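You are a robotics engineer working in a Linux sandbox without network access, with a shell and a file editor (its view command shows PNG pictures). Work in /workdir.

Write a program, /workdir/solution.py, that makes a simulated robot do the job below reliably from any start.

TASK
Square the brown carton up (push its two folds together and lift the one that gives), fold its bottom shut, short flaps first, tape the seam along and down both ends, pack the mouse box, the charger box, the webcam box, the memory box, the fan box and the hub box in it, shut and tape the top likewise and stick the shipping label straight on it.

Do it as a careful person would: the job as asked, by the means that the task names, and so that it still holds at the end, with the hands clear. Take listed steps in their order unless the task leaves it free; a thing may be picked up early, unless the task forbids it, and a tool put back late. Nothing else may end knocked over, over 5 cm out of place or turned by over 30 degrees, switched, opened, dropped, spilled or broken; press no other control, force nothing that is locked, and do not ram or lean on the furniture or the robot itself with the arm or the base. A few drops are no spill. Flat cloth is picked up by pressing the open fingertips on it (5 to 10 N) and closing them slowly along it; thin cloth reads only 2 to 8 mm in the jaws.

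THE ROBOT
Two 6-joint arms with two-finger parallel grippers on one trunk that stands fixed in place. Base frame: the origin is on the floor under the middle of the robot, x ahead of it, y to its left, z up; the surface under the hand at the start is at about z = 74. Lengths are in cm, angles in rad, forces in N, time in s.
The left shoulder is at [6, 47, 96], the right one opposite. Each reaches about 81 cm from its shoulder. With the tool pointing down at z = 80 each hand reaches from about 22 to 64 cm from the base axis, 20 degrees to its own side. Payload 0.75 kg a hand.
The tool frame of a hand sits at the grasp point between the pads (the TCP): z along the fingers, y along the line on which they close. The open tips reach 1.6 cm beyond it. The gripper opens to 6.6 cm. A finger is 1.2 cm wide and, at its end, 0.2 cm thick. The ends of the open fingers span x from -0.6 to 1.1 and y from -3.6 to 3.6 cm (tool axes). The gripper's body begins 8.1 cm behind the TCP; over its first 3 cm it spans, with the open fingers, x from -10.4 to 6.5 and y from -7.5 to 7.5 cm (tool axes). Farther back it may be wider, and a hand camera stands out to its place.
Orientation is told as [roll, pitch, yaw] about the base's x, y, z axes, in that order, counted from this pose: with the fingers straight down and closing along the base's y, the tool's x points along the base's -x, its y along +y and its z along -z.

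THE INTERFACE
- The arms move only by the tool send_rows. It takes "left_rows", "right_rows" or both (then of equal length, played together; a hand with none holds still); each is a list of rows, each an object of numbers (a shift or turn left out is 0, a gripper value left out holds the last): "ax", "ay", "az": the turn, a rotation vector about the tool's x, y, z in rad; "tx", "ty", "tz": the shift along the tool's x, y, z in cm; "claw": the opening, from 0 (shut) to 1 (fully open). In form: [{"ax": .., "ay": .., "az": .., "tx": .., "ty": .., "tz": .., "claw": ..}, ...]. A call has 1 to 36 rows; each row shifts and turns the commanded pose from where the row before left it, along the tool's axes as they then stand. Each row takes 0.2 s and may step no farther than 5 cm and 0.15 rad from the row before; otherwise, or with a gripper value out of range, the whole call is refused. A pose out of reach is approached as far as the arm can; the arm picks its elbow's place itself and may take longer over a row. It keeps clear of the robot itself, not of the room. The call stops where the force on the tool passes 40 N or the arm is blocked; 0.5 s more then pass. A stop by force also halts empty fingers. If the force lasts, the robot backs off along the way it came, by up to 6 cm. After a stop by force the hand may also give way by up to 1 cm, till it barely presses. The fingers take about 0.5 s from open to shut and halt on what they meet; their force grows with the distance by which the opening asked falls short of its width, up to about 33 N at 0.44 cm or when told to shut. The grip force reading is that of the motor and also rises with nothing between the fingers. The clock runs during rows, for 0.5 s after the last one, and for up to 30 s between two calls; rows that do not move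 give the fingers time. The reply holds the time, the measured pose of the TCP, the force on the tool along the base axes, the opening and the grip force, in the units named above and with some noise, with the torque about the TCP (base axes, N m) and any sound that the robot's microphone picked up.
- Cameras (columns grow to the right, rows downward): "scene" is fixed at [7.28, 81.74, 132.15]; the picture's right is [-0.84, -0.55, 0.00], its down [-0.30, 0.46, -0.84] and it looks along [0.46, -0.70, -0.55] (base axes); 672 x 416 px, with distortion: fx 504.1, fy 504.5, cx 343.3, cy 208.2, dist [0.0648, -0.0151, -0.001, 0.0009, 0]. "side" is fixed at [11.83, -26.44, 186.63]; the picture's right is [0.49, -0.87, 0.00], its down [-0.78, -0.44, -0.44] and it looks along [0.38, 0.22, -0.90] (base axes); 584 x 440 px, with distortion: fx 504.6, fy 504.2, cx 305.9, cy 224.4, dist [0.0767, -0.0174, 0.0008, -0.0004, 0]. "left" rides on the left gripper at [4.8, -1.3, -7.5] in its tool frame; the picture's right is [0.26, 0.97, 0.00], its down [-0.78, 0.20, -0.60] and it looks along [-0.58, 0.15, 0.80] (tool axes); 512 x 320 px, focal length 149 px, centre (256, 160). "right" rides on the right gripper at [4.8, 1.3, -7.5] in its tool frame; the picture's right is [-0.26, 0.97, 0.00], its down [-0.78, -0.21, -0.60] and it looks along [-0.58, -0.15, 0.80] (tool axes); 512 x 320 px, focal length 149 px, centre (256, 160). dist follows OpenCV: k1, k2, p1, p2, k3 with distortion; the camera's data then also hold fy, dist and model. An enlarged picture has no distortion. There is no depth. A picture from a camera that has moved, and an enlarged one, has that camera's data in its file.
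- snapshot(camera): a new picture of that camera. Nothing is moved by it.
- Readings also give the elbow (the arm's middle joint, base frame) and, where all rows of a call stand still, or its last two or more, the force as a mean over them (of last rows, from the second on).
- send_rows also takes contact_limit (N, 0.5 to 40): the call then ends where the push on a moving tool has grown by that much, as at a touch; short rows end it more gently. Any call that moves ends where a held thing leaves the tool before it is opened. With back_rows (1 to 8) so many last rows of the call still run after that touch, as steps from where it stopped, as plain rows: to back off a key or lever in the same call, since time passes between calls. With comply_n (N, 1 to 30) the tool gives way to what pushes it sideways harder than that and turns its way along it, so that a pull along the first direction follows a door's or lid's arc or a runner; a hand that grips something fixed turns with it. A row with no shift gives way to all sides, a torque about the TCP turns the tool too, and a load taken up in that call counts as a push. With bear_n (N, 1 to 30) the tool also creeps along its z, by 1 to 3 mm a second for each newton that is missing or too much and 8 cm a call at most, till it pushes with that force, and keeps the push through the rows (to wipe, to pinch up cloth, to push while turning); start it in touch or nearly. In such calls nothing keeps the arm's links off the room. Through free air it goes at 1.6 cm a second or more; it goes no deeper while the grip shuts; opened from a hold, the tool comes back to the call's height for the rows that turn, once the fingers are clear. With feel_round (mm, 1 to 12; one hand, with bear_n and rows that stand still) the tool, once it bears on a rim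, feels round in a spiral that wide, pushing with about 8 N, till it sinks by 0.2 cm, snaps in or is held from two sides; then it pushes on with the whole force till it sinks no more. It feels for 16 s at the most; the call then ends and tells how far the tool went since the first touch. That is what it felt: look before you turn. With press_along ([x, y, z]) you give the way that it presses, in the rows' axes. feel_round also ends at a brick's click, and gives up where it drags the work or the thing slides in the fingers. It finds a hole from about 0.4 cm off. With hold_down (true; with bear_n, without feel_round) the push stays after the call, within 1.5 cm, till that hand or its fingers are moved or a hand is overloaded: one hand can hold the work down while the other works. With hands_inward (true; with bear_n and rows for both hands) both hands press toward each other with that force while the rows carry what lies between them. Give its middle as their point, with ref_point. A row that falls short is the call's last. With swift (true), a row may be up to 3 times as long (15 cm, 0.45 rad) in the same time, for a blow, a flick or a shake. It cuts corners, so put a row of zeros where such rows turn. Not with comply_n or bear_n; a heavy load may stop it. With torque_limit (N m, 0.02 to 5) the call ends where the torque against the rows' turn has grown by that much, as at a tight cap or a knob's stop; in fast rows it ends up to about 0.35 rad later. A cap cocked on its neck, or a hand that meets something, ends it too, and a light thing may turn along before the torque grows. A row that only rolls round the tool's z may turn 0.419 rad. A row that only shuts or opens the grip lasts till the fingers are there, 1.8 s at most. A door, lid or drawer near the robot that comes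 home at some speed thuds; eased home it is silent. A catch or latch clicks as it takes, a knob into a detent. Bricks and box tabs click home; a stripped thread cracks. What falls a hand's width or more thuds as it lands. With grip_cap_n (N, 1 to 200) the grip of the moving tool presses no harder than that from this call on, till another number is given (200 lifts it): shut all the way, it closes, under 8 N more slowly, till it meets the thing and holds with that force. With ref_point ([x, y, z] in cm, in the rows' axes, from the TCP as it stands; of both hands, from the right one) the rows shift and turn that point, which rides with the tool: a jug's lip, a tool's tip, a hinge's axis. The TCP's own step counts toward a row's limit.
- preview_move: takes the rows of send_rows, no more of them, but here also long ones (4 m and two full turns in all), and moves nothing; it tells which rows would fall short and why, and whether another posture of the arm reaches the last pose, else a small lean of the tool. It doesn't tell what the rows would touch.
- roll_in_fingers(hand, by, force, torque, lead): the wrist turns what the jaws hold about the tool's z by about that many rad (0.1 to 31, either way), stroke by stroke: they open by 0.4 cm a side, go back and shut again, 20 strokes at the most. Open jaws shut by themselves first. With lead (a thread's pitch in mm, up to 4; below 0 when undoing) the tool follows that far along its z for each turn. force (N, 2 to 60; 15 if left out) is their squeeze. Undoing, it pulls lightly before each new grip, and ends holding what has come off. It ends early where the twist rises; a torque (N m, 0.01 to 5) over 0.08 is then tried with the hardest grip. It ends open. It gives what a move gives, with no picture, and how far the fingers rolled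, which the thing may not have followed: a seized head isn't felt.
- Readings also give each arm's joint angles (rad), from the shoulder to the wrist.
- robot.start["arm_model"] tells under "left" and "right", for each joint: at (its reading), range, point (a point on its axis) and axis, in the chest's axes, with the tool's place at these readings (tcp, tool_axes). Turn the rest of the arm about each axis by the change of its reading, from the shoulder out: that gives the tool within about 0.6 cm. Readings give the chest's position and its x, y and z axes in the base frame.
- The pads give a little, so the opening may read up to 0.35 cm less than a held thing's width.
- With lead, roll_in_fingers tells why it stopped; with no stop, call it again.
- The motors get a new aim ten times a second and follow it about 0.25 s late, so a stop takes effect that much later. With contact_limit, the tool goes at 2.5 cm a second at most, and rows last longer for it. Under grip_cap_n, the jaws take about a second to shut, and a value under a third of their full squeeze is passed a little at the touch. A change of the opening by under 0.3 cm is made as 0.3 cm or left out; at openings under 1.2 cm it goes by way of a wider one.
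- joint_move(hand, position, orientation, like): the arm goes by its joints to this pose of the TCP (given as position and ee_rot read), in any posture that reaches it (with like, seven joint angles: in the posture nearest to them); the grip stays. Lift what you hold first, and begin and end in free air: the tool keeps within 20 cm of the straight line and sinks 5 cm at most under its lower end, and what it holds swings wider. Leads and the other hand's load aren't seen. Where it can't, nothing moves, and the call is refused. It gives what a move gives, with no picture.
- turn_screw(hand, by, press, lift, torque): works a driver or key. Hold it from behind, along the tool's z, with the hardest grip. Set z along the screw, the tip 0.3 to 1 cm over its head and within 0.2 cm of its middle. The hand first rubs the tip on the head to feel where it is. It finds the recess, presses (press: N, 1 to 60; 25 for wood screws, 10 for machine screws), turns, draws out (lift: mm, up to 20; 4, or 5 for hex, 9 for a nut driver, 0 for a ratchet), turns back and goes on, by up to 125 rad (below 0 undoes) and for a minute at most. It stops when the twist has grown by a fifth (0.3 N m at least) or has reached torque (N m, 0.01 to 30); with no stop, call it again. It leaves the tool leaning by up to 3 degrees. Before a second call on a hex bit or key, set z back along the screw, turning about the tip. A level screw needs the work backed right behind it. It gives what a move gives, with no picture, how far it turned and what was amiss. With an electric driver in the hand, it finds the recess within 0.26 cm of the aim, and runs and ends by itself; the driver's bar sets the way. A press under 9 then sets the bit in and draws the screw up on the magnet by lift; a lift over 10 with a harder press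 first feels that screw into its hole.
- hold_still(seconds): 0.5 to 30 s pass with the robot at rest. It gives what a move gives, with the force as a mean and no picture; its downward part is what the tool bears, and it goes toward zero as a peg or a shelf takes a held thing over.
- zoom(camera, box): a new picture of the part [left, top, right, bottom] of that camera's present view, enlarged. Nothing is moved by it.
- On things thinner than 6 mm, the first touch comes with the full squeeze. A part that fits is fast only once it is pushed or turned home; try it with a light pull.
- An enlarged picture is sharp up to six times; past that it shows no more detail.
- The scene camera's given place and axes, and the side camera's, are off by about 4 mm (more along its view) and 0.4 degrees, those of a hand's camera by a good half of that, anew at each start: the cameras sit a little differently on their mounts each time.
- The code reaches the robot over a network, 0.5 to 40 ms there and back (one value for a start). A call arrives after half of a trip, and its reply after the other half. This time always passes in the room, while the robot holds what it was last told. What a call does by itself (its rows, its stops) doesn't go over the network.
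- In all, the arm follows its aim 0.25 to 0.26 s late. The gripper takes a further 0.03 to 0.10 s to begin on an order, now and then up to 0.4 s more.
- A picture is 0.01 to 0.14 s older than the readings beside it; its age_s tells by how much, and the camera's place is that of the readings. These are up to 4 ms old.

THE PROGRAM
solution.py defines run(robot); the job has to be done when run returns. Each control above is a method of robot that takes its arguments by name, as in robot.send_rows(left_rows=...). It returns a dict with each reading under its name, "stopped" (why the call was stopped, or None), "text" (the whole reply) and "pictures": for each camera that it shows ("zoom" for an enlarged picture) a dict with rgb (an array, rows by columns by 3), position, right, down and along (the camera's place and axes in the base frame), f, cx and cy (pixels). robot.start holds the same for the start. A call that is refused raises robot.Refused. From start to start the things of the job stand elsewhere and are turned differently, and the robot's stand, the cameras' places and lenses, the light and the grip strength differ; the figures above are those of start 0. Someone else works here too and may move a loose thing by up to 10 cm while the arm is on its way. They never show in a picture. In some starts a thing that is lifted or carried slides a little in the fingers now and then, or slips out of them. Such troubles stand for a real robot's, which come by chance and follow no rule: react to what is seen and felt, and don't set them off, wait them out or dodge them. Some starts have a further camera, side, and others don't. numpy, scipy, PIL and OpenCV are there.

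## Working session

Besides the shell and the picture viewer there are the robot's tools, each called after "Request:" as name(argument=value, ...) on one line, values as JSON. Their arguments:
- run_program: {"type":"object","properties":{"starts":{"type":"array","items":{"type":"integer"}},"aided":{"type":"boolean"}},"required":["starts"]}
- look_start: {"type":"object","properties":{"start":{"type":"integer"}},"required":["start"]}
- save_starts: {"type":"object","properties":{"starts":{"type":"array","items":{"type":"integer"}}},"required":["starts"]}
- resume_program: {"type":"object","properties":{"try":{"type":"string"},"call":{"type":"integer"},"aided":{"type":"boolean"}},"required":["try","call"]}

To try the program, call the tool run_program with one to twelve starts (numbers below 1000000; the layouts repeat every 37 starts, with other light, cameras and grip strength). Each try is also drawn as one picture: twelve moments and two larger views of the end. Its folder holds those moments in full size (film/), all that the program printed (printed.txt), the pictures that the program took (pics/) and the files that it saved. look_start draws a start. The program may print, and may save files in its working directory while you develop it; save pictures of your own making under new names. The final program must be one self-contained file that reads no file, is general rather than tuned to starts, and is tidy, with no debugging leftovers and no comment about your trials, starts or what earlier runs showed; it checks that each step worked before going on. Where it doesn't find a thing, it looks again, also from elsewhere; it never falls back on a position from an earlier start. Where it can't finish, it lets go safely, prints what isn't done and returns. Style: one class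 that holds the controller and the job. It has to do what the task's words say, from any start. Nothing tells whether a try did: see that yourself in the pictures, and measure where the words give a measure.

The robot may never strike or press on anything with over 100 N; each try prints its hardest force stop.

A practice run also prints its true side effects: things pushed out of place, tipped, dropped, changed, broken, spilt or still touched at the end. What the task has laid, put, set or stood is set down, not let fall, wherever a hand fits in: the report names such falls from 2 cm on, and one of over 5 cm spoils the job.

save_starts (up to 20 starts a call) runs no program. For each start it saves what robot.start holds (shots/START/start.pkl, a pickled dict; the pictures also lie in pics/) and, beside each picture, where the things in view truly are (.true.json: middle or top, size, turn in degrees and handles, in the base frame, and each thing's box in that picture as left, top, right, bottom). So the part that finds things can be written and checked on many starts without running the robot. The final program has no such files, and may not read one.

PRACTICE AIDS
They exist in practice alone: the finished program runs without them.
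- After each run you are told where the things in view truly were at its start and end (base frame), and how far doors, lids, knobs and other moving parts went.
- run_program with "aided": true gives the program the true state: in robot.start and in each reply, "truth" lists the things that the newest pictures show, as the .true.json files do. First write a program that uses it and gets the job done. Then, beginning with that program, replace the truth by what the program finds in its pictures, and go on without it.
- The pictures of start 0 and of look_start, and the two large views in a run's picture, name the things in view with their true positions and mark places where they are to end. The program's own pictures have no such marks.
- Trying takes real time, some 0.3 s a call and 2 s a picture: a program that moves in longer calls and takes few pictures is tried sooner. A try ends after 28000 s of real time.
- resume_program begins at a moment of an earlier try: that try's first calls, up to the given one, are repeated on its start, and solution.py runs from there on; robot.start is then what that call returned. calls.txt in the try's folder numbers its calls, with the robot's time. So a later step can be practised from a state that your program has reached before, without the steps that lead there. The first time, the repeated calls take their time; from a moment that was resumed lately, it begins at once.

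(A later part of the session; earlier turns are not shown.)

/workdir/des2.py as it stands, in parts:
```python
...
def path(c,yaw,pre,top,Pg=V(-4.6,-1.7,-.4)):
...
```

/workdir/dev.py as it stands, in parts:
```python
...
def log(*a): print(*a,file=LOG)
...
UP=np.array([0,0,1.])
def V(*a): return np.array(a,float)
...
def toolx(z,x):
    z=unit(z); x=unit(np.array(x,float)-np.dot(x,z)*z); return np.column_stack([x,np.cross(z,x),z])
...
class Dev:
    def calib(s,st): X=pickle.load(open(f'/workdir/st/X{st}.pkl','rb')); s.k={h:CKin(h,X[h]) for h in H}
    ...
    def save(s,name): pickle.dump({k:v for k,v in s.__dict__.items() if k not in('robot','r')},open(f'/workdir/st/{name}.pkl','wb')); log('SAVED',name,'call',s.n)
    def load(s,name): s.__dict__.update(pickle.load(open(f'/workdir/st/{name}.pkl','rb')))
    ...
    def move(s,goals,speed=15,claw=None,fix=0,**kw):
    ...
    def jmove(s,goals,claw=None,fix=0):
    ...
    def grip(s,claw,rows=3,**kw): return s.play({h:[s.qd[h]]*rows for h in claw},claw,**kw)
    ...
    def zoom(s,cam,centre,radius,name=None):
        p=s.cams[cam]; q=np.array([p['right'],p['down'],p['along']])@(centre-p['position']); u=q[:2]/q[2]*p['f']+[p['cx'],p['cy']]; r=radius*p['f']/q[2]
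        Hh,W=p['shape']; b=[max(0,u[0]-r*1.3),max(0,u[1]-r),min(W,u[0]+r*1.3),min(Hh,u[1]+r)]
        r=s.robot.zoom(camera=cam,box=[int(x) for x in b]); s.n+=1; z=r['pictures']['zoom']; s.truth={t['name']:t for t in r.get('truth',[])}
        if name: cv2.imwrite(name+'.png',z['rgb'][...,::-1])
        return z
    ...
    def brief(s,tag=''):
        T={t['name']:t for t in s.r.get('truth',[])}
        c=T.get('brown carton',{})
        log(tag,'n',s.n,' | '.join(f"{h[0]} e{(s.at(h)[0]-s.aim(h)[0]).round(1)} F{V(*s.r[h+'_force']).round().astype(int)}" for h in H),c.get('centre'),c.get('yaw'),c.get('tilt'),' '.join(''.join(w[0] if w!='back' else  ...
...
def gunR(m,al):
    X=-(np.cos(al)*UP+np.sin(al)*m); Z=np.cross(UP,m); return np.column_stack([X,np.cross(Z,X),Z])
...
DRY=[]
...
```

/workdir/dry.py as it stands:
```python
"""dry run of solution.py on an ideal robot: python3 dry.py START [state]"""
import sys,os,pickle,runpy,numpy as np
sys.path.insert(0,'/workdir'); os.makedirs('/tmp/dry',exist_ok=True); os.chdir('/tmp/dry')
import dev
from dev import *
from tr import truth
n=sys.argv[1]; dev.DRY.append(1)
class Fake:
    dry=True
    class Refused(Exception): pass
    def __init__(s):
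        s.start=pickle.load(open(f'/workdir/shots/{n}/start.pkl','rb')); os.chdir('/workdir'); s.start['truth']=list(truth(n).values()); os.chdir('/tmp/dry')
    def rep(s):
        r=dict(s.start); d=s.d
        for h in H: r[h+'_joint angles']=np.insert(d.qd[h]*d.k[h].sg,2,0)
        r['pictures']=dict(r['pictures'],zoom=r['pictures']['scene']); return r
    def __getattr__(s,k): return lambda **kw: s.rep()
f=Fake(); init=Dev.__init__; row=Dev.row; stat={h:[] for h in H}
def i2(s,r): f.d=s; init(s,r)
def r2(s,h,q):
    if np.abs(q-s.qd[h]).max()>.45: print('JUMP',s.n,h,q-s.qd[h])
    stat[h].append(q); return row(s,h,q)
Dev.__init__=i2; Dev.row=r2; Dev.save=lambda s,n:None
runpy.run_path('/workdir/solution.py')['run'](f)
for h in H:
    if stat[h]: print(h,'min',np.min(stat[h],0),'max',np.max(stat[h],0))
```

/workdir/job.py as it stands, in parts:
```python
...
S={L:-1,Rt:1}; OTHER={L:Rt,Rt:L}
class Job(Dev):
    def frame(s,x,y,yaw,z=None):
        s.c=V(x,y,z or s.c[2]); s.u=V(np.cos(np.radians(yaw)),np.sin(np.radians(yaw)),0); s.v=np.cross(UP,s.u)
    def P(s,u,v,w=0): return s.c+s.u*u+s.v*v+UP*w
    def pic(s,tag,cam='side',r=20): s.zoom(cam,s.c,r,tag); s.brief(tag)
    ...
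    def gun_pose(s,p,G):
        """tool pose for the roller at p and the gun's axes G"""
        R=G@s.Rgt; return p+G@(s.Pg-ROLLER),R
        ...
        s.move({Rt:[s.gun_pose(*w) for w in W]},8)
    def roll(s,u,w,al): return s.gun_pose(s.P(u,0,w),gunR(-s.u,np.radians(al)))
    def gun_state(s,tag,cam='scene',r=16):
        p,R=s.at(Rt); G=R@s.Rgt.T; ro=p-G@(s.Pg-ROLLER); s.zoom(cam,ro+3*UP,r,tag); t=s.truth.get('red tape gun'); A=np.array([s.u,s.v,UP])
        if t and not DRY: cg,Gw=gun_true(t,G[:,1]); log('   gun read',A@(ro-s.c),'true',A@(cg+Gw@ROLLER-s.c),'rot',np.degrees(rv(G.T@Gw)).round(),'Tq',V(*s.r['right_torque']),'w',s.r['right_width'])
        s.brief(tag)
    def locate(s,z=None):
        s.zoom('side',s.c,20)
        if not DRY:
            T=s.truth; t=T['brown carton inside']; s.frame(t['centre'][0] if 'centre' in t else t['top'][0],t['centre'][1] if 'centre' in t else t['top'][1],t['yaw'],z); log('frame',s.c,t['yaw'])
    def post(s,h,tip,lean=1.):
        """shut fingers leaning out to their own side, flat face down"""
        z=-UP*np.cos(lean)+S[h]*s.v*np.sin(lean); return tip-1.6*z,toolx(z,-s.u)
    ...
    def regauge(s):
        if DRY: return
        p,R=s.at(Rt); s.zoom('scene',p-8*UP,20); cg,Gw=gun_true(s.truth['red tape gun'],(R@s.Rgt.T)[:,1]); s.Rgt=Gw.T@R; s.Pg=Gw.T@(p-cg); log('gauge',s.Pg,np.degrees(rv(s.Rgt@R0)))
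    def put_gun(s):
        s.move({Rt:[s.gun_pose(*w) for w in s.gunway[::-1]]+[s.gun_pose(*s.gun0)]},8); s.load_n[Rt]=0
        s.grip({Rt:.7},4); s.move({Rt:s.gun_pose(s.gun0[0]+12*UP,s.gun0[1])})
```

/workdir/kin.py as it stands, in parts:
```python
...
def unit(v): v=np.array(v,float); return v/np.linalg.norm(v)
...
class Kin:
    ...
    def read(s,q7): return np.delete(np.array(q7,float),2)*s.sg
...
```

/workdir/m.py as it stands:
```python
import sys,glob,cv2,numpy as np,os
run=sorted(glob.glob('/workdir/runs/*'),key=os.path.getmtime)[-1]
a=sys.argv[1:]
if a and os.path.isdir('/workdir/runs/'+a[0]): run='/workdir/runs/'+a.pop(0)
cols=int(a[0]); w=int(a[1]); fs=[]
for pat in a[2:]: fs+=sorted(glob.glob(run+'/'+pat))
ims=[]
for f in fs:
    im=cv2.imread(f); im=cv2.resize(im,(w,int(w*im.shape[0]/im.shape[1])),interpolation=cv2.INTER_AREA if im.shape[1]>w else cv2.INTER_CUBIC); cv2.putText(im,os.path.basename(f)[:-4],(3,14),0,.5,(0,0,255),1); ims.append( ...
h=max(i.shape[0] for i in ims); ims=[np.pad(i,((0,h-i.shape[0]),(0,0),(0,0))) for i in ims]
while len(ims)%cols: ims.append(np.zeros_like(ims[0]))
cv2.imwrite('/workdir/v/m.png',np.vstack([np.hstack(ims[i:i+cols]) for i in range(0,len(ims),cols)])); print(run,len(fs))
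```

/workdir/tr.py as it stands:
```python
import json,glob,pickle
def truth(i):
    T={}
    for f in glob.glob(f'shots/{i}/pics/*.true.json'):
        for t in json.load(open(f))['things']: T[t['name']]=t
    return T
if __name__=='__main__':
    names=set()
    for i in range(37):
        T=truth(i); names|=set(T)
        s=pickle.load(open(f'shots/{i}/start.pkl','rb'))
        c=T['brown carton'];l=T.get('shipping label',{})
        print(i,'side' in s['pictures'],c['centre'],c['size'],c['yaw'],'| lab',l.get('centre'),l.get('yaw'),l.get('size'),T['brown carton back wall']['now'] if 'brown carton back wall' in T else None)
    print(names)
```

View /workdir/v/m.png

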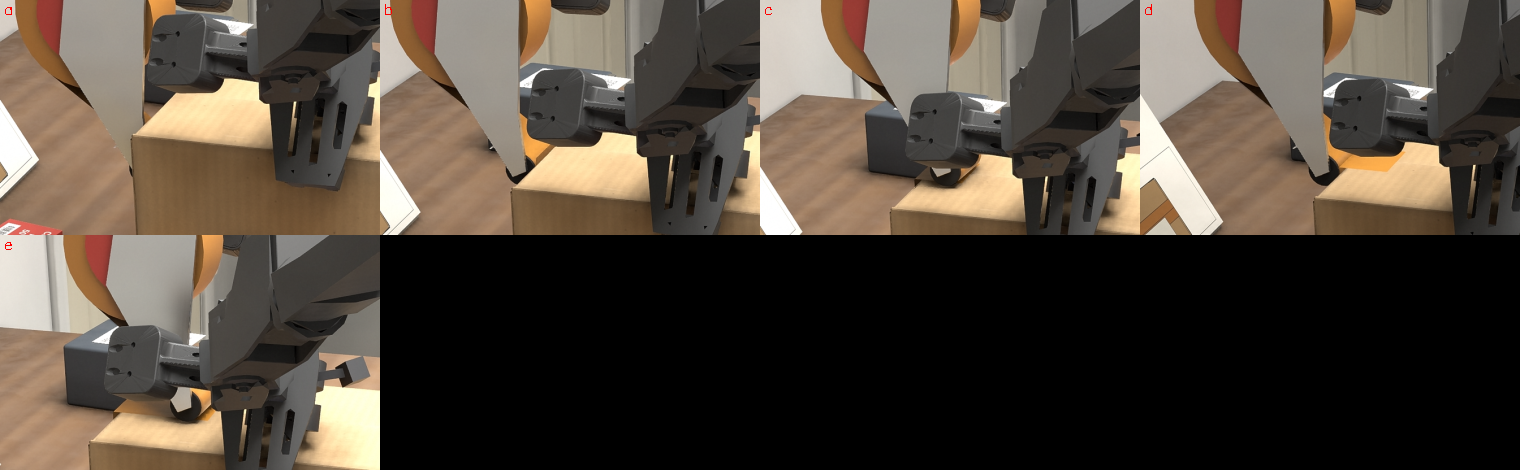

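```bash
cd /workdir && python3 - <<'E'
s=open('job.py').read()
s=s.replace("def roll(s,u,w,al): return s.gun_pose(s.P(u,0,w),gunR(-s.u,np.radians(al)))","def roll(s,u,w,al): return s.gun_pose(s.P(u,0,w),Rz(getattr(s,'skew',0)*max(0,al-35)/35)@gunR(-s.u,np.radians(al)))")
open('job.py','w').write(s)
E
cat > solution.py <<'E'
import sys; sys.path.insert(0,'/workdir')
from job import *
def run(robot):
    d=Job(robot); d.load('t5'); d.calib(4); d.skew=.06
    d.move({Rt:[d.roll(-11,.5,10),d.roll(-12.5,1,10),d.roll(-14,1,15)]},2.5); d.move({Rt:[d.roll(-14,0,35),d.roll(-13,-.7,68)]},8)
    d.move({Rt:d.roll(-9.3,0,68)},2.5); d.gun_state('f',r=9)
    d.move({Rt:d.roll(-9.3,2.5,68)},2.5); d.gun_state('g',r=9)
    d.move({Rt:d.roll(-9.3,-1.5,68)},2.5); d.gun_state('h',r=9); d.save('t6')
    d.move({Rt:d.roll(-14,-3,55)},2.5); d.regauge(); d.move({Rt:d.roll(-16,-4.5,35)},5)
    d.move({Rt:d.roll(-17,9,20)},6); log([l for l in d.r['text'].split('\n') if 'heard' in l]); d.gun_state('j',r=12)
    d.move({L:d.post(L,d.P(-2,16,8))})
    d.move({Rt:d.gun_pose(V(40,-30,98),gunR(-d.u,.17))},12); d.regauge(); d.put_gun(); d.pic('k',r=16); d.pic('l','scene',16); d.save('u0')
E
python3 dry.py 4
```

```text
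left min [-0.71  0.09  1.83 -1.47  0.69  0.15] max [-0.53  0.37  1.93 -1.26  0.88  0.32]
right min [-0.26 -0.41  0.93 -0.1   0.48 -1.04] max [1.45 0.92 2.61 2.86 2.02 1.19]
```

Request:
resume_program(try="055_start4", call=202, aided=true)

```text
start 4: the program ran to its end; ended at 475 s after 22 calls; force stops 0; side effects: none; picture: runs/056_start4/film.png
truly, at the start (base frame, cm): brown carton middle [44.5, 1.3, 74.2], turned -91.0 degrees; mouse box middle [33.2, 18.3, 75.9], turned -71.0 degrees; brown carton inside top [40.0, 1.3, 82.3], turned -91.0 degrees; charger box middle [42.4, 34.0, 75.7], turned -69.0 degrees; webcam box middle [63.4, 16.1, 76.3], turned -46.0 degrees; memory box middle [45.3, 21.3, 75.0], turned 156.0 degrees; fan box middle [65.4, -11.1, 75.2], turned 79.0 degrees; hub box middle [55.2, 27.7, 75.2], turned -3.0 degrees; shipping label middle [64.2, -56.7, 81.5], turned -97.0 degrees; brown carton back bottom flap middle [35.2, -14.6, 75.1], turned to 0.0 degrees (shut 90.0, open 0.0); brown carton back wall middle [44.3, -14.7, 75.1], turned to 178.0 degrees (shut 90.0, open 0.0); brown carton front bottom flap middle [35.3, 1.4, 74.2], turned to 0.0 degrees (shut 90.0, open 0.0); brown carton left bottom flap middle [35.8, 4.4, 74.8], turned to 0.0 degrees (shut 90.0, open 0.0); brown carton left wall middle [44.5, 4.3, 74.8], turned to 2.0 degrees (shut 90.0, open 0.0); brown carton back top flap middle [53.4, -14.8, 75.1], turned to 0.0 degrees (shut 90.0, open 0.0); brown carton left top flap middle [53.3, 4.2, 74.8], turned to 0.0 degrees (shut 90.0, open 0.0)
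truly, at the end (base frame, cm): brown carton middle [38.0, -14.5, 87.1], turned -1.0 degrees; mouse box middle [32.8, 18.7, 75.9], turned -70.0 degrees; brown carton inside top [38.1, -6.4, 91.6], turned -1.0 degrees; charger box middle [42.4, 34.0, 75.7], turned -69.0 degrees; webcam box middle [63.4, 16.2, 76.3], turned -47.0 degrees; memory box middle [45.3, 21.3, 75.0], turned 156.0 degrees; fan box middle [65.4, -11.1, 75.2], turned 79.0 degrees; hub box middle [55.2, 27.7, 75.2], turned -3.0 degrees; shipping label middle [64.2, -56.7, 81.5], turned -97.0 degrees; red tape gun middle [42.7, -42.2, 76.9], turned 0.0 degrees; brown carton back bottom flap middle [38.1, -2.2, 92.2], turned to 90.1 degrees (shut 90.0, open 0.0); brown carton back wall middle [38.1, 1.8, 87.1], turned to 89.9 degrees (shut 90.0, open 0.0); brown carton left bottom flap middle [31.0, -6.3, 91.8], turned to 89.9 degrees (shut 90.0, open 0.0); brown carton right bottom flap middle [45.2, -6.4, 91.8], turned to 89.9 degrees (shut 90.0, open 0.0); brown carton front bottom flap middle [38.1, -10.5, 92.2], turned to 90.2 degrees (shut 90.0, open 0.0); brown carton left wall middle [26.9, -6.2, 87.1], turned to 90.1 degrees (shut 90.0, open 0.0)
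truly, parts that move: brown carton back bottom flap turns from 90 (shut) to 0 (open) degrees: 0 at the start, -0.8 to 90.1 on the way, 90.1 at the end; brown carton back wall turns from 90 (shut) to 0 (open) degrees: 178 at the start, 89.9 to 178 on the way, 89.9 at the end; brown carton front bottom flap turns from 90 (shut) to 0 (open) degrees: 0 at the start, 0 to 90.3 on the way, 90.2 at the end; brown carton left bottom flap turns from 90 (shut) to 0 (open) degrees: 0 at the start, 0 to 90 on the way, 89.9 at the end; brown carton left wall turns from 90 (shut) to 0 (open) degrees: 2 at the start, 2 to 90.1 on the way, 90.1 at the end; brown carton back top flap turns from 90 (shut) to 0 (open) degrees: 0 at the start, 0 to 0 on the way, 0 at the end; brown carton left top flap turns from 90 (shut) to 0 (open) degrees: 0 at the start, 0 to 0.6 on the way, 0.6 at the end; brown carton right bottom flap turns from 90 (shut) to 0 (open) degrees: 82.8 at the start, 82.6 to 90 on the way, 89.9 at the end
```

```bash
cd /workdir && ./lg; python3 m.py 3 500 '[a-l].png'
```

```text
   gun read [-10.32   0.35  -0.53] true [-12.64  -0.28  -3.93] rot [  0.  -1. -12.] Tq [-0.2   0.9  -0.13] w 2.41
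f n 206 l e[ 0.2 -0.4  1.9] F[-1  0 15] | r e[-0.4 -0.   0.3] F[-7 -2 -5] [38.0, -14.7, 87.1] -1.0 90 kbf=90 kw=90 fbf=90 lbf=90 lw=90 rbf=90
   gun read [-10.27   0.28   1.66] true [-12.66  -0.12  -1.81] rot [  0.  -0. -12.] Tq [ 0.08  0.88 -0.03] w 2.44
g n 208 l e[ 0.2 -0.4  1.9] F[-1  1 15] | r e[-0.4  0.   0. ] F[ -4   0 -11] [38.0, -14.7, 87.1] -1.0 90 kbf=90 kw=90 fbf=90 lbf=90 lw=90 rbf=90
   gun read [-10.21   0.21  -2.05] true [-12.63  -0.09  -5.55] rot [  0.  -0. -12.] Tq [-0.21  0.93 -0.14] w 2.44
h n 210 l e[ 0.2 -0.4  1.9] F[-2  0 15] | r e[-0.2 -0.   0.4] F[-5  0  0] [38.0, -14.7, 87.1] -1.0 90 kbf=90 kw=90 fbf=90 lbf=90 lw=90 rbf=90
SAVED t6 call 210
gauge [-5.39 -1.43 -0.12] [ 0.03 -0.35 11.37]
['heard: snap']
   gun read [-17.08  -0.06   9.08] true [-15.57   0.37   9.17] rot [0. 1. 4.] Tq [0.01 0.23 0.02] w 2.31
j n 215 l e[ 0.2 -0.4  1.9] F[-2  0 16] | r e[ 0.1 -0.2  0.1] F[ 0  0 -7] [38.0, -14.7, 87.1] -1.0 90 kbf=90 kw=90 fbf=90 lbf=90 lw=90 rbf=90
gauge [-5.45 -1.57 -0.03] [-0.22 -1.69  3.99]
k n 223 l e[-0.1  0.2 -0. ] F[ 2 -1 -1] | r e[ 0.1 -0.1  0. ] F[ 0  0 -3] [38.0, -14.5, 87.1] -1.0 90 kbf=90 kw=90 fbf=90 lbf=90 lw=90 rbf=90
l n 224 l e[-0.1  0.2 -0. ] F[ 2 -1 -1] | r e[ 0.1 -0.1  0. ] F[ 0  0 -3] [38.0, -14.5, 87.1] -1.0 90 kbf=90 kw=90 fbf=90 lbf=90 lw=90 rbf=90
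SAVED u0 call 224
/workdir/runs/056_start4 6
```

View /workdir/v/m.png

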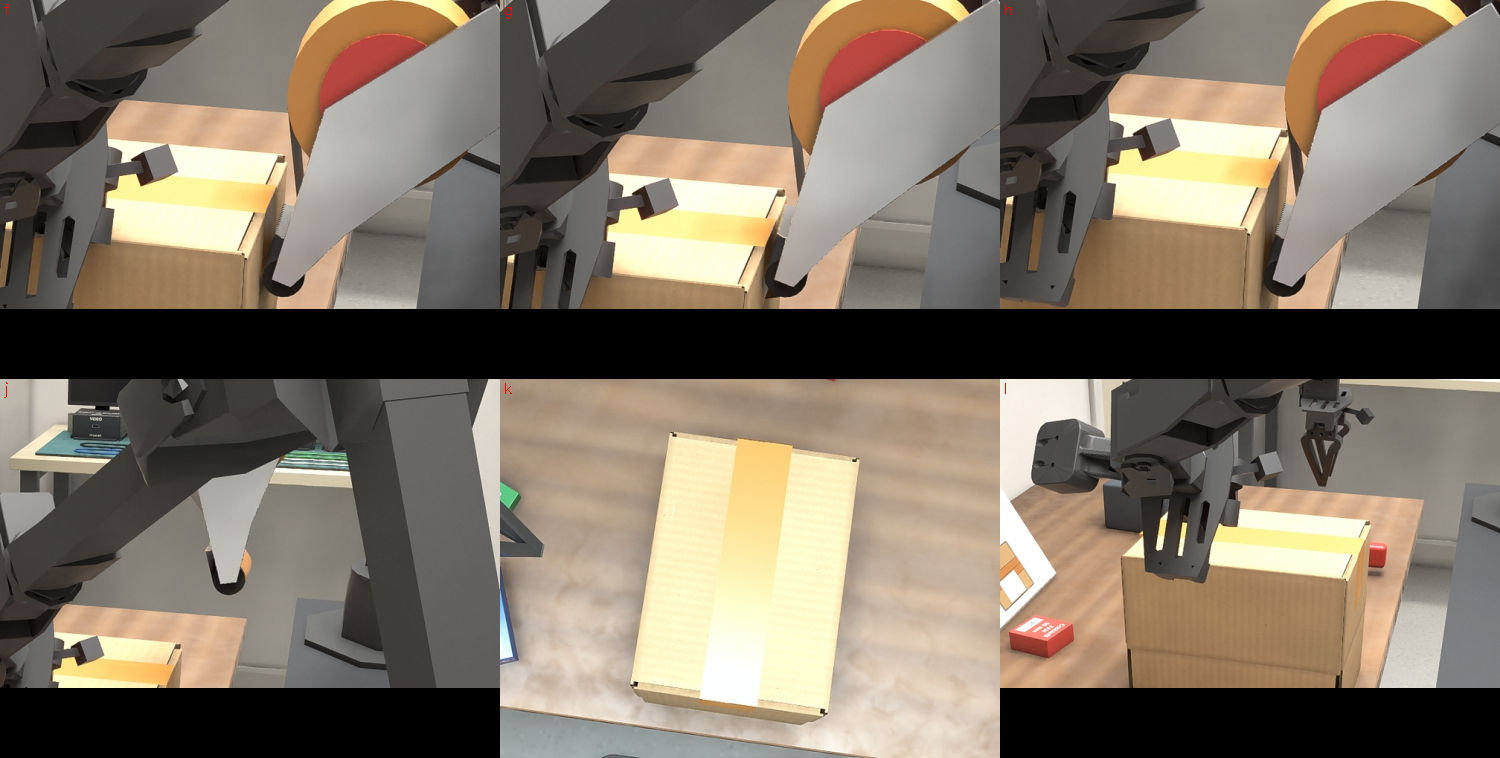

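```bash
cd /workdir
cat >> job.py <<'E'
    def clamp(s,h,c,th,t,out=0):
        """open fingertips on a long wall, the carton's axis at c, turned over by th"""
        o=-S[h]*s.v; A=ex(s.v*th); z=-o*np.cos(t)-UP*np.sin(t); R=toolx(z,UP)
        return c+A@(o*(8.3+.55*abs(np.sin(t))+out)-1.6*z),A@R
    def turn_over(s,x,y,way):
        c=V(*s.c[:2],85.5); t=.6
        s.jmove({h:s.clamp(h,c+10*UP,0,t,5) for h in H},claw={h:1 for h in H})
        s.move({h:[s.clamp(h,c,0,t,4),s.clamp(h,c,0,t,1)] for h in H},fix=.2)
        s.move({h:s.clamp(h,c,0,t,-1.1) for h in H},3); s.pic('a','scene')
        c1=V(*s.c[:2],94); c2=V(x,y,94)
        s.move({h:s.clamp(h,c1,0,t,-1.1) for h in H},8); s.pic('b','scene')
        for k in (0,1):
            s.move({h:[s.clamp(h,c1+(c2-c1)*f,way*np.pi*f,t*np.cos(np.pi*f),-1.1) for f in np.linspace(.1,.5,5)+k/2] for h in H},10); s.pic('cd'[k],'scene')
        c=V(x,y,80.7); s.move({h:s.clamp(h,c,way*np.pi,-t,-1.1) for h in H},6); s.pic('e','scene')
        s.move({h:[s.clamp(h,c,way*np.pi,-t,2),s.clamp(h,c+14*UP,way*np.pi,-t,7)] for h in H},6); s.c=V(x,y,83.9); s.pic('f','scene')
E
for w in 1 -1; do cat > solution.py <<E
import sys; sys.path.insert(0,'/workdir')
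from job import *
def run(robot):
    d=Job(robot); d.load('u0'); d.calib(4); d.frame(38.1,-6.4,-1)
    d.turn_over(36,2,$w); d.save('u1')
E
python3 dry.py 4 2>&1 | tail -3; done
```

```text
    if not s.k[h].ok(q): raise RuntimeError(f'unreachable {h} {p} {R[:,2]} {q}')
                         ^^^^^^^^^^^^^^^^^^^^^^^^^^^^^^^^^^^^^^^^^^^^^^^^^^^^^^^
RuntimeError: unreachable left [36.14  9.2  94.6 ] [ 0.26 -0.89 -0.38] [-0.65  0.18  2.22 -2.15  0.65 -3.16]
left min [-0.74  0.09  1.73 -2.42  0.51 -1.41] max [-0.33  0.55  2.17 -1.26  1.31  2.51]
right min [ 0.16  0.01  1.81 -0.02  0.68 -2.46] max [0.71 0.59 2.32 2.19 1.34 1.2 ]
```

Request:
resume_program(try="056_start4", call=224, aided=true)

```text
start 4: the program ran to its end; ended at 497 s after 15 calls; force stops 2, the hardest at 41 N; side effects: parcel front bottom is still touched; picture: runs/057_start4/film.png
truly, at the start (base frame, cm): brown carton middle [44.5, 1.3, 74.2], turned -91.0 degrees; mouse box middle [33.2, 18.3, 75.9], turned -71.0 degrees; brown carton inside top [40.0, 1.3, 82.3], turned -91.0 degrees; charger box middle [42.4, 34.0, 75.7], turned -69.0 degrees; webcam box middle [63.4, 16.1, 76.3], turned -46.0 degrees; memory box middle [45.3, 21.3, 75.0], turned 156.0 degrees; fan box middle [65.4, -11.1, 75.2], turned 79.0 degrees; hub box middle [55.2, 27.7, 75.2], turned -3.0 degrees; shipping label middle [64.2, -56.7, 81.5], turned -97.0 degrees; brown carton back bottom flap middle [35.2, -14.6, 75.1], turned to 0.0 degrees (shut 90.0, open 0.0); brown carton back wall middle [44.3, -14.7, 75.1], turned to 178.0 degrees (shut 90.0, open 0.0); brown carton front bottom flap middle [35.3, 1.4, 74.2], turned to 0.0 degrees (shut 90.0, open 0.0); brown carton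 left bottom flap middle [35.8, 4.4, 74.8], turned to 0.0 degrees (shut 90.0, open 0.0); brown carton left wall middle [44.5, 4.3, 74.8], turned to 2.0 degrees (shut 90.0, open 0.0); brown carton back top flap middle [53.4, -14.8, 75.1], turned to 0.0 degrees (shut 90.0, open 0.0); brown carton left top flap middle [53.3, 4.2, 74.8], turned to 0.0 degrees (shut 90.0, open 0.0)
truly, at the end (base frame, cm): brown carton middle [41.5, -7.4, 87.1], turned -2.0 degrees; mouse box middle [32.8, 18.7, 75.9], turned -70.0 degrees; brown carton inside top [41.7, 0.8, 91.6], turned -2.0 degrees; charger box middle [42.4, 34.0, 75.7], turned -69.0 degrees; webcam box middle [63.4, 16.2, 76.3], turned -47.0 degrees; memory box middle [45.3, 21.3, 75.0], turned 156.0 degrees; fan box middle [65.4, -11.1, 75.2], turned 79.0 degrees; hub box middle [55.2, 27.7, 75.2], turned -3.0 degrees; shipping label middle [64.2, -56.7, 81.5], turned -97.0 degrees; brown carton front bottom flap middle [41.6, -3.3, 92.2], turned to 90.2 degrees (shut 90.0, open 0.0); brown carton back wall middle [41.9, 9.0, 87.1], turned to 89.9 degrees (shut 90.0, open 0.0); brown carton left bottom flap middle [34.6, 1.0, 91.8], turned to 89.9 degrees (shut 90.0, open 0.0); brown carton back top flap middle [41.9, 9.0, 78.0], turned to 0.4 degrees (shut 90.0, open 0.0); brown carton back bottom flap middle [41.8, 4.9, 92.2], turned to 90.0 degrees (shut 90.0, open 0.0); brown carton left wall middle [30.5, 1.2, 87.1], turned to 90.1 degrees (shut 90.0, open 0.0); brown carton right bottom flap middle [48.8, 0.6, 91.8], turned to 89.9 degrees (shut 90.0, open 0.0)
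truly, parts that move: brown carton back bottom flap turns from 90 (shut) to 0 (open) degrees: 0 at the start, 0 to 90.1 on the way, 90 at the end; brown carton back wall turns from 90 (shut) to 0 (open) degrees: 178 at the start, 89.9 to 178 on the way, 89.9 at the end; brown carton front bottom flap turns from 90 (shut) to 0 (open) degrees: 0 at the start, 0 to 90.3 on the way, 90.2 at the end; brown carton left bottom flap turns from 90 (shut) to 0 (open) degrees: 0 at the start, 0 to 90 on the way, 89.9 at the end; brown carton left wall turns from 90 (shut) to 0 (open) degrees: 2 at the start, 2 to 90.1 on the way, 90.1 at the end; brown carton back top flap turns from 90 (shut) to 0 (open) degrees: 0 at the start, 0 to 12.6 on the way, 0.4 at the end; brown carton left top flap turns from 90 (shut) to 0 (open) degrees: 0 at the start, 0 to 0 on the way, 0 at the end; brown carton right bottom flap turns from 90 (shut) to 0 (open) degrees: 90 at the start, 89.9 to 90 on the way, 89.9 at the end
```

```bash
cd /workdir && ./lg; python3 m.py 3 500 '[a-l].png'
```

```text
a n 229 l e[ 0.7  1.2 -0.7] F[-6 22  2] | r e[ 0.7 -1.3 -0.4] F[ -4 -21   3] [37.9, -14.7, 87.1] -1.0 90 kbf=90 ktf=1 kw=90 fbf=90 lbf=90 rbf=90 rw=90
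b n 231 l e[ 1.2  1.4 -1. ] F[-1 16 -5] | r e[ 0.5 -1.2 -0.5] F[ -1 -16  -4] [38.0, -14.6, 89.0] -2.0 91 kbf=90 ktf=1 kw=90 fbf=90 lbf=90 rbf=90 rw=90
c n 233 l e[1.4 1.1 1.3] F[-6 23 14] | r e[ 0.8 -1.2  0.1] F[ -9 -25   7] [40.3, -10.6, 87.1] 0.0 91 kbf=90 ktf=13 kw=90 fbf=90 lbf=90 lw=90 rbf=90
d n 235 l e[ 0.  -0.1 -0.1] F[ 6 -3 -2] | r e[ 0.1 -0.2 -0.1] F[ 5  4 -2] [41.5, -6.9, 87.1] -2.0 90 kbf=90 ktf=2 kw=90 fbf=90 lbf=90 lw=90 rbf=90
STOP 236 stopped in row 9 (right hand): the force on the tool passed its limit at 41 N (the readings are from after the stop); the commanded pose is now the measured one
e n 237 l e[0. 0. 0.] F[ 0 -1 -4] | r e[0. 0. 0.] F[-1 -1  3] [41.5, -7.4, 87.1] -2.0 90 kbf=90 ktf=0 kw=90 fbf=90 lbf=90 lw=90 rbf=90
STOP 238 stopped in row 9 (right hand): the force on the tool passed its limit at 40 N (the readings are from after the stop); the commanded pose is now the measured one
f n 239 l e[0. 0. 0.] F[ 0  2 -1] | r e[0. 0. 0.] F[-1 -1  3] [41.5, -7.4, 87.1] -2.0 90 kbf=90 ktf=0 kw=90 fbf=90 lbf=90 lw=90 rbf=90
SAVED u1 call 239
/workdir/runs/057_start4 6
```

View /workdir/v/m.png

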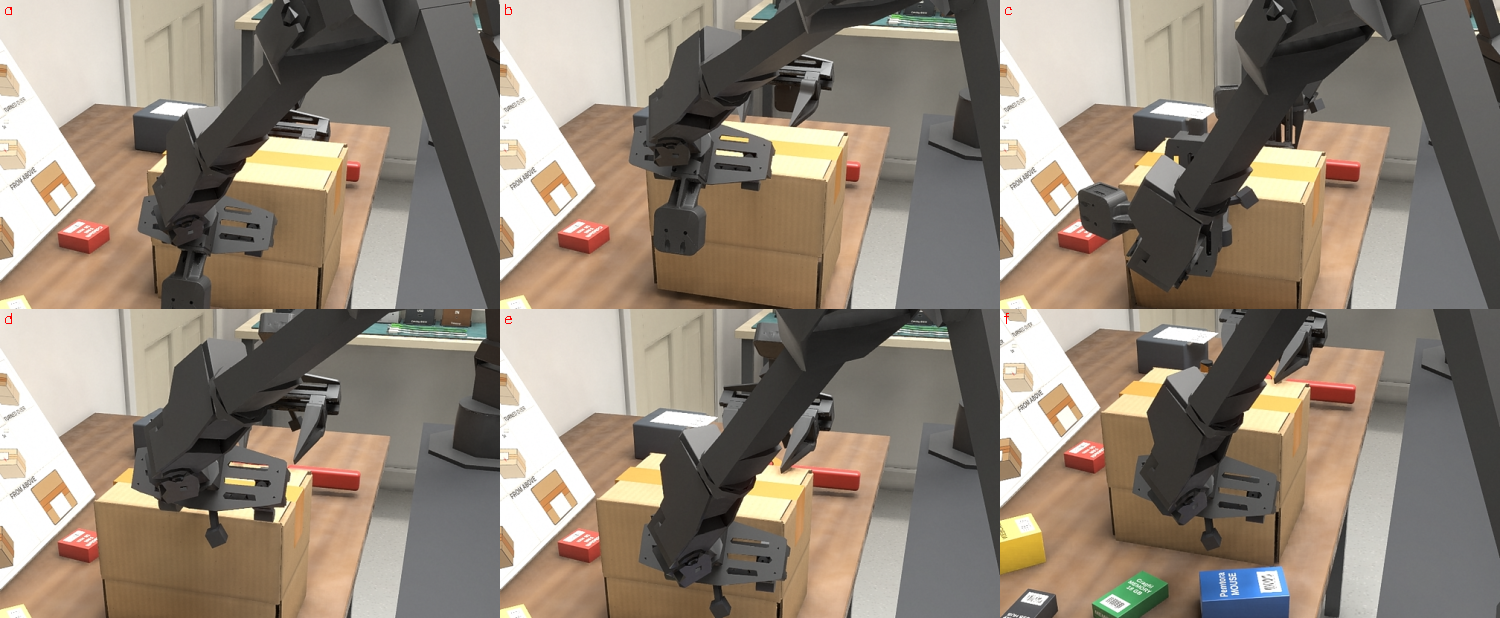

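```bash
cd /workdir && cat > solution.py <<E
import sys; sys.path.insert(0,'/workdir')
from job import *
def run(robot):
    d=Job(robot); d.load('u0'); d.calib(4); d.frame(38.1,-6.4,-1)
    c=V(*d.c[:2],87)
    d.jmove({h:d.clamp(h,c+10*UP,0,0,5) for h in H},claw={h:1 for h in H})
    for t,cl in ((0,1),(.15,1),(0,0),(.5,0)):
        d.move({h:[d.clamp(h,c,0,t,4),d.clamp(h,c,0,t,1)] for h in H},fix=.2,claw={h:cl for h in H})
        d.move({h:d.clamp(h,c,0,t,-.6) for h in H},3); d.brief('on')
        d.move({h:d.clamp(h,c+2*UP,0,t,-.6) for h in H},4); d.brief(str((t,cl))); d.grip({L:cl},15); d.brief('3s')
        d.move({h:d.clamp(h,c,0,t,-.6) for h in H},4); d.move({h:d.clamp(h,c,0,t,2) for h in H},4); d.locate()
        c=V(*d.c[:2],87)
    def corner(h,c,out):
        o=-S[h]*unit(d.v+d.u*.7); R=toolx(-o,UP); return c-S[h]*(8.3*d.v+11.3*d.u)+o*(out-.2),R
    d.move({h:d.clamp(h,c+12*UP,0,0,5) for h in H}); d.jmove({h:corner(h,c+12*UP,4) for h in H},claw={h:.6 for h in H})
    d.move({h:[corner(h,c,4),corner(h,c,1)] for h in H},fix=.2)
    d.move({h:corner(h,c,-.6) for h in H},3); d.pic('a')
    d.move({h:corner(h,c+2*UP,-.6) for h in H},4); d.brief('up');  d.grip({L:.6},15); d.pic('b','scene')
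E
python3 dry.py 4 2>&1 | tail -3
```

```text
RuntimeError: unreachable left (array([51.78,  4.78, 99.  ]), array([[ 0.  , -0.81, -0.59],
       [ 0.  ,  0.59, -0.81],
       [ 1.  ,  0.  , -0.  ]])) None
```

Request:
resume_program(try="056_start4", call=224, aided=true)

```text
start 4: the program crashed; ended at 528 s after 37 calls; force stops 1, the hardest at 43 N; side effects: none; picture: runs/058_start4/film.png
truly, at the start (base frame, cm): brown carton middle [44.5, 1.3, 74.2], turned -91.0 degrees; mouse box middle [33.2, 18.3, 75.9], turned -71.0 degrees; brown carton inside top [40.0, 1.3, 82.3], turned -91.0 degrees; charger box middle [42.4, 34.0, 75.7], turned -69.0 degrees; webcam box middle [63.4, 16.1, 76.3], turned -46.0 degrees; memory box middle [45.3, 21.3, 75.0], turned 156.0 degrees; fan box middle [65.4, -11.1, 75.2], turned 79.0 degrees; hub box middle [55.2, 27.7, 75.2], turned -3.0 degrees; shipping label middle [64.2, -56.7, 81.5], turned -97.0 degrees; brown carton back bottom flap middle [35.2, -14.6, 75.1], turned to 0.0 degrees (shut 90.0, open 0.0); brown carton back wall middle [44.3, -14.7, 75.1], turned to 178.0 degrees (shut 90.0, open 0.0); brown carton front bottom flap middle [35.3, 1.4, 74.2], turned to 0.0 degrees (shut 90.0, open 0.0); brown carton left bottom flap middle [35.8, 4.4, 74.8], turned to 0.0 degrees (shut 90.0, open 0.0); brown carton left wall middle [44.5, 4.3, 74.8], turned to 2.0 degrees (shut 90.0, open 0.0); brown carton back top flap middle [53.4, -14.8, 75.1], turned to 0.0 degrees (shut 90.0, open 0.0); brown carton left top flap middle [53.3, 4.2, 74.8], turned to 0.0 degrees (shut 90.0, open 0.0)
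truly, at the end (base frame, cm): brown carton middle [38.7, -14.9, 87.1], turned -4.0 degrees; mouse box middle [33.5, 17.7, 76.8], turned -83.0 degrees; brown carton inside top [39.2, -6.7, 91.6], turned -4.0 degrees; charger box middle [42.4, 34.0, 75.7], turned -69.0 degrees; webcam box middle [63.4, 16.2, 76.3], turned -47.0 degrees; memory box middle [45.3, 21.3, 75.0], turned 156.0 degrees; fan box middle [65.4, -11.1, 75.2], turned 79.0 degrees; hub box middle [55.2, 27.7, 75.2], turned -3.0 degrees; shipping label middle [64.2, -56.7, 81.5], turned -97.0 degrees; brown carton back bottom flap middle [39.5, -2.6, 92.2], turned to 89.9 degrees (shut 90.0, open 0.0); brown carton front bottom flap middle [39.0, -10.8, 92.2], turned to 90.1 degrees (shut 90.0, open 0.0); brown carton back wall middle [39.7, 1.5, 87.1], turned to 89.9 degrees (shut 90.0, open 0.0); brown carton left bottom flap middle [32.1, -6.3, 91.8], turned to 89.9 degrees (shut 90.0, open 0.0); brown carton right bottom flap middle [46.3, -7.2, 91.8], turned to 89.9 degrees (shut 90.0, open 0.0); brown carton left wall middle [28.1, -6.0, 87.1], turned to 90.1 degrees (shut 90.0, open 0.0); brown carton right wall middle [50.4, -7.4, 87.1], turned to 90.1 degrees (shut 90.0, open 0.0)
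truly, parts that move: brown carton back bottom flap turns from 90 (shut) to 0 (open) degrees: 0 at the start, 0 to 90.1 on the way, 89.9 at the end; brown carton back wall turns from 90 (shut) to 0 (open) degrees: 178 at the start, 89.9 to 178 on the way, 89.9 at the end; brown carton front bottom flap turns from 90 (shut) to 0 (open) degrees: 0 at the start, 0 to 90.2 on the way, 90.1 at the end; brown carton left bottom flap turns from 90 (shut) to 0 (open) degrees: 0 at the start, 0 to 89.9 on the way, 89.9 at the end; brown carton left wall turns from 90 (shut) to 0 (open) degrees: 2 at the start, 2 to 90.1 on the way, 90.1 at the end; brown carton back top flap turns from 90 (shut) to 0 (open) degrees: 0 at the start, -0.8 to 1.4 on the way, 0.7 at the end; brown carton left top flap turns from 90 (shut) to 0 (open) degrees: 0 at the start, 0 to 0 on the way, 0 at the end; brown carton right bottom flap turns from 90 (shut) to 0 (open) degrees: 89.9 at the start, 89.9 to 89.9 on the way, 89.9 at the end
Traceback (most recent call last):
  File "solution.py", line 15, in run
    d.move({h:d.clamp(h,c+12*UP,0,0,5) for h in H}); d.jmove({h:corner(h,c+12*UP,4) for h in H},claw={h:.6 for h in H})
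                                                     ~~~~~~~^^^^^^^^^^^^^^^^^^^^^^^^^^^^^^^^^^^^^^^^^^^^^^^^^^^^^^^^^^^
  File "/workdir/dev.py", line 82, in jmove
    if not s.k[h].ok(G[h]): raise RuntimeError(f'unreachable {h} {g} {G[h]}')
                            ^^^^^^^^^^^^^^^^^^^^^^^^^^^^^^^^^^^^^^^^^^^^^^^^^
RuntimeError: unreachable left (array([53.44,  3.75, 99.  ]), array([[ 0.  , -0.78, -0.63],
       [ 0.  ,  0.63, -0.78],
       [ 1.  ,  0.  , -0.  ]])) None
```

```bash
cd /workdir && ./lg | cut -c1-130; python3 m.py 3 500 '[a-l].png'
```

```text
STOP 227 stopped in row 2 (left hand): the force on the tool passed its limit at 43 N (the readings are from after the stop); the 
on n 228 l e[1.5 0.5 2.6] F[-8 24 21] | r e[ 0.7 -0.8  0.3] F[ -4 -22   3] [38.3, -14.8, 87.1] -2.0 90 kbf=90 ktf=1 kw=90 fbf=90 f
(0, 1) n 229 l e[1.1 0.8 0.7] F[ 5 12 -4] | r e[ 0.7 -0.7  0.1] F[  4 -14  -7] [38.3, -14.7, 88.9] 0.0 96 kbf=90 ktf=-1 kw=90 fbf=
3s n 230 l e[1.  0.8 0.7] F[ 5 11 -3] | r e[ 0.6 -0.8  0.1] F[  3 -13  -7] [38.2, -14.7, 88.9] 0.0 96 kbf=90 ktf=-1 kw=90 fbf=90 f
frame [38.4  -6.6  92.45] -1.0
on n 237 l e[0.5 0.7 0.1] F[-7 21  5] | r e[ 0.4 -0.7  0.2] F[ -6 -17   5] [38.5, -14.8, 87.1] -2.0 90 kbf=90 ktf=1 kw=90 fbf=90 f
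(0.15, 1) n 238 l e[ 0.5  0.7 -0.7] F[ 4  6 -6] | r e[ 0.3 -0.6 -0.2] F[ 5 -8 -5] [38.5, -14.8, 88.8] -2.0 91 kbf=90 ktf=1 kw=90 f
3s n 239 l e[ 0.4  0.7 -0.6] F[ 4  7 -6] | r e[ 0.3 -0.6 -0.2] F[ 4 -8 -5] [38.4, -14.8, 88.8] -2.0 91 kbf=90 ktf=1 kw=90 fbf=90 f
frame [38.7  -6.7  92.45] -2.0
on n 247 l e[0.8 0.5 0.3] F[-6 17  6] | r e[ 0.7 -0.7 -0.1] F[ -5 -16   4] [39.1, -15.0, 87.1] -2.0 90 kbf=90 ktf=1 kw=90 fbf=90 f
(0, 0) n 248 l e[ 0.7  0.6 -0.4] F[ 6  7 -5] | r e[ 0.3 -0.6 -0.4] F[ 4 -9 -7] [38.8, -15.0, 88.8] -3.0 91 kbf=90 ktf=1 kw=90 fbf=
3s n 249 l e[ 0.6  0.6 -0.4] F[ 4  7 -4] | r e[ 0.2 -0.6 -0.4] F[ 3 -9 -6] [38.7, -15.0, 88.9] -3.0 92 kbf=90 ktf=1 kw=90 fbf=90 f
frame [39.2  -6.8  92.45] -3.0
on n 255 l e[ 0.5  0.7 -0.4] F[-5 14  2] | r e[ 0.6 -0.8 -0.2] F[ -5 -14   2] [38.8, -15.0, 87.1] -3.0 90 kbf=90 ktf=1 kw=90 fbf=9
(0.5, 0) n 256 l e[ 0.6  0.8 -0.6] F[ 0 10 -3] | r e[ 0.5 -0.7 -0.3] F[ 0 -9 -4] [38.8, -15.0, 87.1] -3.0 90 kbf=90 ktf=1 kw=90 fb
3s n 257 l e[ 0.8  0.8 -0.4] F[ 1 11 -4] | r e[ 0.7 -0.7 -0.2] F[  0 -12  -4] [38.8, -15.0, 87.1] -3.0 90 kbf=90 ktf=1 kw=90 fbf=9
frame [39.2  -6.7  92.45] -4.0Traceback (most recent call last):
  File "/workdir/m.py", line 10, in <module>
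    h=max(i.shape[0] for i in ims); ims=[np.pad(i,((0,h-i.shape[0]),(0,0),(0,0))) for i in ims]
ValueError: max() iterable argument is empty
```

```bash
cd /workdir
python3 - <<'E'
s=open('job.py').read()
s=s[:s.index("    def clamp(s,h,c,th")]
s+='''    def clamp(s,h,c,th,out=0,yaw=0):
        """open fingertips square on a long wall at c, the hand rolled by th"""
        v=Rz(yaw)@s.v; o=-S[h]*v; return c+o*(8.3+out+1.6),ex(v*th)@toolx(-o,-UP)
    def carry(s,c0,c1,th0,th1,top,tag='a'):
        both=lambda *W:{h:[s.clamp(h,*w) for w in W] for h in H}
        s.move(both((c0,th0,3),(c0,th0,1)),fix=.2,claw={h:1 for h in H})
        s.move(both((c0,th0,-.6)),3); s.brief('on')
        a,b=V(*c0[:2],top),V(*c1[:2],top)
        s.move(both((a,th0,-.6),(b,th1,-.6)),8); s.pic(tag,'scene')
        s.move(both((c1,th1,-.6)),5); s.brief('down')
        s.move(both((c1,th1,3)),4); s.pic(tag+'2','scene')
    def turn_over(s,x,y):
        q=np.pi/2; c=s.P(2,0); c[2]=87.2
        s.jmove({h:s.clamp(h,c+10*UP,0,5) for h in H},claw={h:1 for h in H})
        c1=V(x+2,(y+s.c[1])/2,87.2); s.carry(c,c1,0,-q,94.5)
        c=c1+3.35*s.u; s.move({h:[s.clamp(h,c,0,3),s.clamp(h,c,q,3)] for h in H})
        s.c=V(x,y,83.9); c1=s.P(-2,0,-1.4); s.carry(c,c1,q,0,92,'b')
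        s.move({h:s.clamp(h,c1+16*UP,0,8) for h in H})
    def spread(s,h,a,r=6,up=0):
        a=np.radians(a); return s.post(h,s.P(0,-S[h]*(7.85+r*np.sin(a)-.35*np.cos(a)),.4+r*np.cos(a)+.35*np.sin(a)+up),.3+.12*a)
    def open_long(s):
        s.jmove({h:s.spread(h,-15,6,7) for h in H},claw={h:0 for h in H})
        s.move({h:s.spread(h,-15) for h in H},fix=.2)
        s.move({h:[s.spread(h,a) for a in range(0,136,15)] for h in H},6); s.grip({L:0},20); s.pic('c','scene')
        s.move({h:[s.spread(h,a) for a in (110,85,60)]+[s.spread(h,45,6,8)] for h in H},8); s.pic('d','scene')
'''
open('job.py','w').write(s)
E
cat > solution.py <<E
import sys; sys.path.insert(0,'/workdir')
from job import *
def run(robot):
    d=Job(robot); d.load('u0'); d.calib(4); d.frame(38.1,-6.4,-1)
    d.turn_over(37,-1); d.zoom('side',d.c,20); log(d.truth.get('brown carton inside')); d.save('u1')
    d.open_long(); d.save('u2'); log(d.r['truth'] if not DRY else 0)
E
python3 dry.py 4 2>&1 | tail -3
```

```text
    if not s.k[h].ok(q): raise RuntimeError(f'unreachable {h} {p} {R[:,2]} {q}')
                         ^^^^^^^^^^^^^^^^^^^^^^^^^^^^^^^^^^^^^^^^^^^^^^^^^^^^^^^
RuntimeError: unreachable left [39.87  3.83 94.5 ] [-0.02 -1.    0.  ] [-0.57  0.59  1.86 -2.1   1.2   3.07]
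```

```bash
cd /workdir && python3 - <<'E'
s=open('job.py').read()
s=s.replace("c[2]=87.2","c[2]=87.8").replace("s.clamp(h,c+10*UP,0,5)","s.clamp(h,c+10*UP,q,5)").replace("s.carry(c,c1,0,-q,94.5)","s.carry(c,c1,q,0,95)").replace("c=c1+3.35*s.u","c=c1+3.9*s.u").replace("claw={h:1 for h in H}","claw={h:.8 for h in H}")
open('job.py','w').write(s)
E
python3 dry.py 4 2>&1 | tail -3
```

```text
left min [-0.84  0.12  1.27 -2.17  0.57 -0.81] max [-0.3   0.84  2.26 -0.27  1.46  2.92]
right min [ 0.15  0.03  1.33  0.01  0.57 -2.96] max [0.87 0.84 2.32 2.03 1.49 0.85]
```

```bash
cd /workdir && sed -i 's/ex(v\*th)@toolx(-o,-UP)/ex(v*(th+.15))@toolx(-o,-UP)/' job.py && python3 dry.py 4 2>&1 | tail -3
```

```text
left min [-0.84  0.12  1.27 -2.17  0.57 -0.81] max [-0.3   0.84  2.26 -0.27  1.46  2.77]
right min [ 0.15  0.03  1.33  0.01  0.57 -2.81] max [0.87 0.84 2.32 2.03 1.49 0.85]
```

Request:
resume_program(try="056_start4", call=224, aided=true)

```text
start 4: the program ran to its end; ended at 530 s after 29 calls; force stops 0; side effects: none; picture: runs/059_start4/film.png
truly, at the start (base frame, cm): brown carton middle [44.5, 1.3, 74.2], turned -91.0 degrees; mouse box middle [33.2, 18.3, 75.9], turned -71.0 degrees; brown carton inside top [40.0, 1.3, 82.3], turned -91.0 degrees; charger box middle [42.4, 34.0, 75.7], turned -69.0 degrees; webcam box middle [63.4, 16.1, 76.3], turned -46.0 degrees; memory box middle [45.3, 21.3, 75.0], turned 156.0 degrees; fan box middle [65.4, -11.1, 75.2], turned 79.0 degrees; hub box middle [55.2, 27.7, 75.2], turned -3.0 degrees; shipping label middle [64.2, -56.7, 81.5], turned -97.0 degrees; brown carton back bottom flap middle [35.2, -14.6, 75.1], turned to 0.0 degrees (shut 90.0, open 0.0); brown carton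 back wall middle [44.3, -14.7, 75.1], turned to 178.0 degrees (shut 90.0, open 0.0); brown carton front bottom flap middle [35.3, 1.4, 74.2], turned to 0.0 degrees (shut 90.0, open 0.0); brown carton left bottom flap middle [35.8, 4.4, 74.8], turned to 0.0 degrees (shut 90.0, open 0.0); brown carton left wall middle [44.5, 4.3, 74.8], turned to 2.0 degrees (shut 90.0, open 0.0); brown carton back top flap middle [53.4, -14.8, 75.1], turned to 0.0 degrees (shut 90.0, open 0.0); brown carton left top flap middle [53.3, 4.2, 74.8], turned to 0.0 degrees (shut 90.0, open 0.0)
truly, at the end (base frame, cm): brown carton middle [37.4, -9.4, 79.2], turned 179.0 degrees; mouse box middle [33.1, 21.6, 75.9], turned -76.0 degrees; brown carton inside top [37.5, -1.3, 74.8], turned 179.0 degrees; charger box middle [42.4, 34.0, 75.7], turned -69.0 degrees; webcam box middle [63.4, 16.2, 76.3], turned -47.0 degrees; memory box middle [45.3, 21.3, 75.0], turned 156.0 degrees; fan box middle [65.4, -11.1, 75.2], turned 79.0 degrees; hub box middle [55.2, 27.7, 75.2], turned -3.0 degrees; shipping label middle [64.2, -56.7, 81.5], turned -97.0 degrees; brown carton front top flap middle [37.3, -13.4, 85.1], turned to -79.4 degrees (shut 90.0, open 0.0); brown carton back top flap middle [37.8, 10.9, 85.3], turned to -76.2 degrees (shut 90.0, open 0.0); brown carton right top flap middle [26.4, -1.0, 88.0], turned to -0.0 degrees (shut 90.0, open 0.0); brown carton back wall middle [37.7, 6.9, 79.2], turned to 89.9 degrees (shut 90.0, open 0.0); brown carton left top flap middle [48.7, -1.5, 88.0], turned to 0.8 degrees (shut 90.0, open 0.0); brown carton right wall middle [26.4, -1.0, 79.2], turned to 90.1 degrees (shut 90.0, open 0.0); brown carton front bottom flap middle [37.4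, -5.4, 74.2], turned to 90.1 degrees (shut 90.0, open 0.0)
truly, parts that move: brown carton back bottom flap turns from 90 (shut) to 0 (open) degrees: 0 at the start, 0 to 90.1 on the way, 90 at the end; brown carton back wall turns from 90 (shut) to 0 (open) degrees: 178 at the start, 89.9 to 178 on the way, 89.9 at the end; brown carton front bottom flap turns from 90 (shut) to 0 (open) degrees: 0 at the start, 0 to 90.2 on the way, 90.1 at the end; brown carton left bottom flap turns from 90 (shut) to 0 (open) degrees: 0 at the start, 0 to 89.9 on the way, 89.9 at the end; brown carton left wall turns from 90 (shut) to 0 (open) degrees: 2 at the start, 2 to 90.1 on the way, 90.1 at the end; brown carton back top flap turns from 90 (shut) to 0 (open) degrees: 0 at the start, -130.7 to 1.3 on the way, -76.2 at the end; brown carton left top flap turns from 90 (shut) to 0 (open) degrees: 0 at the start, 0 to 0.8 on the way, 0.8 at the end; brown carton right bottom flap turns from 90 (shut) to 0 (open) degrees: 89.9 at the start, 89.9 to 89.9 on the way, 89.9 at the end
```

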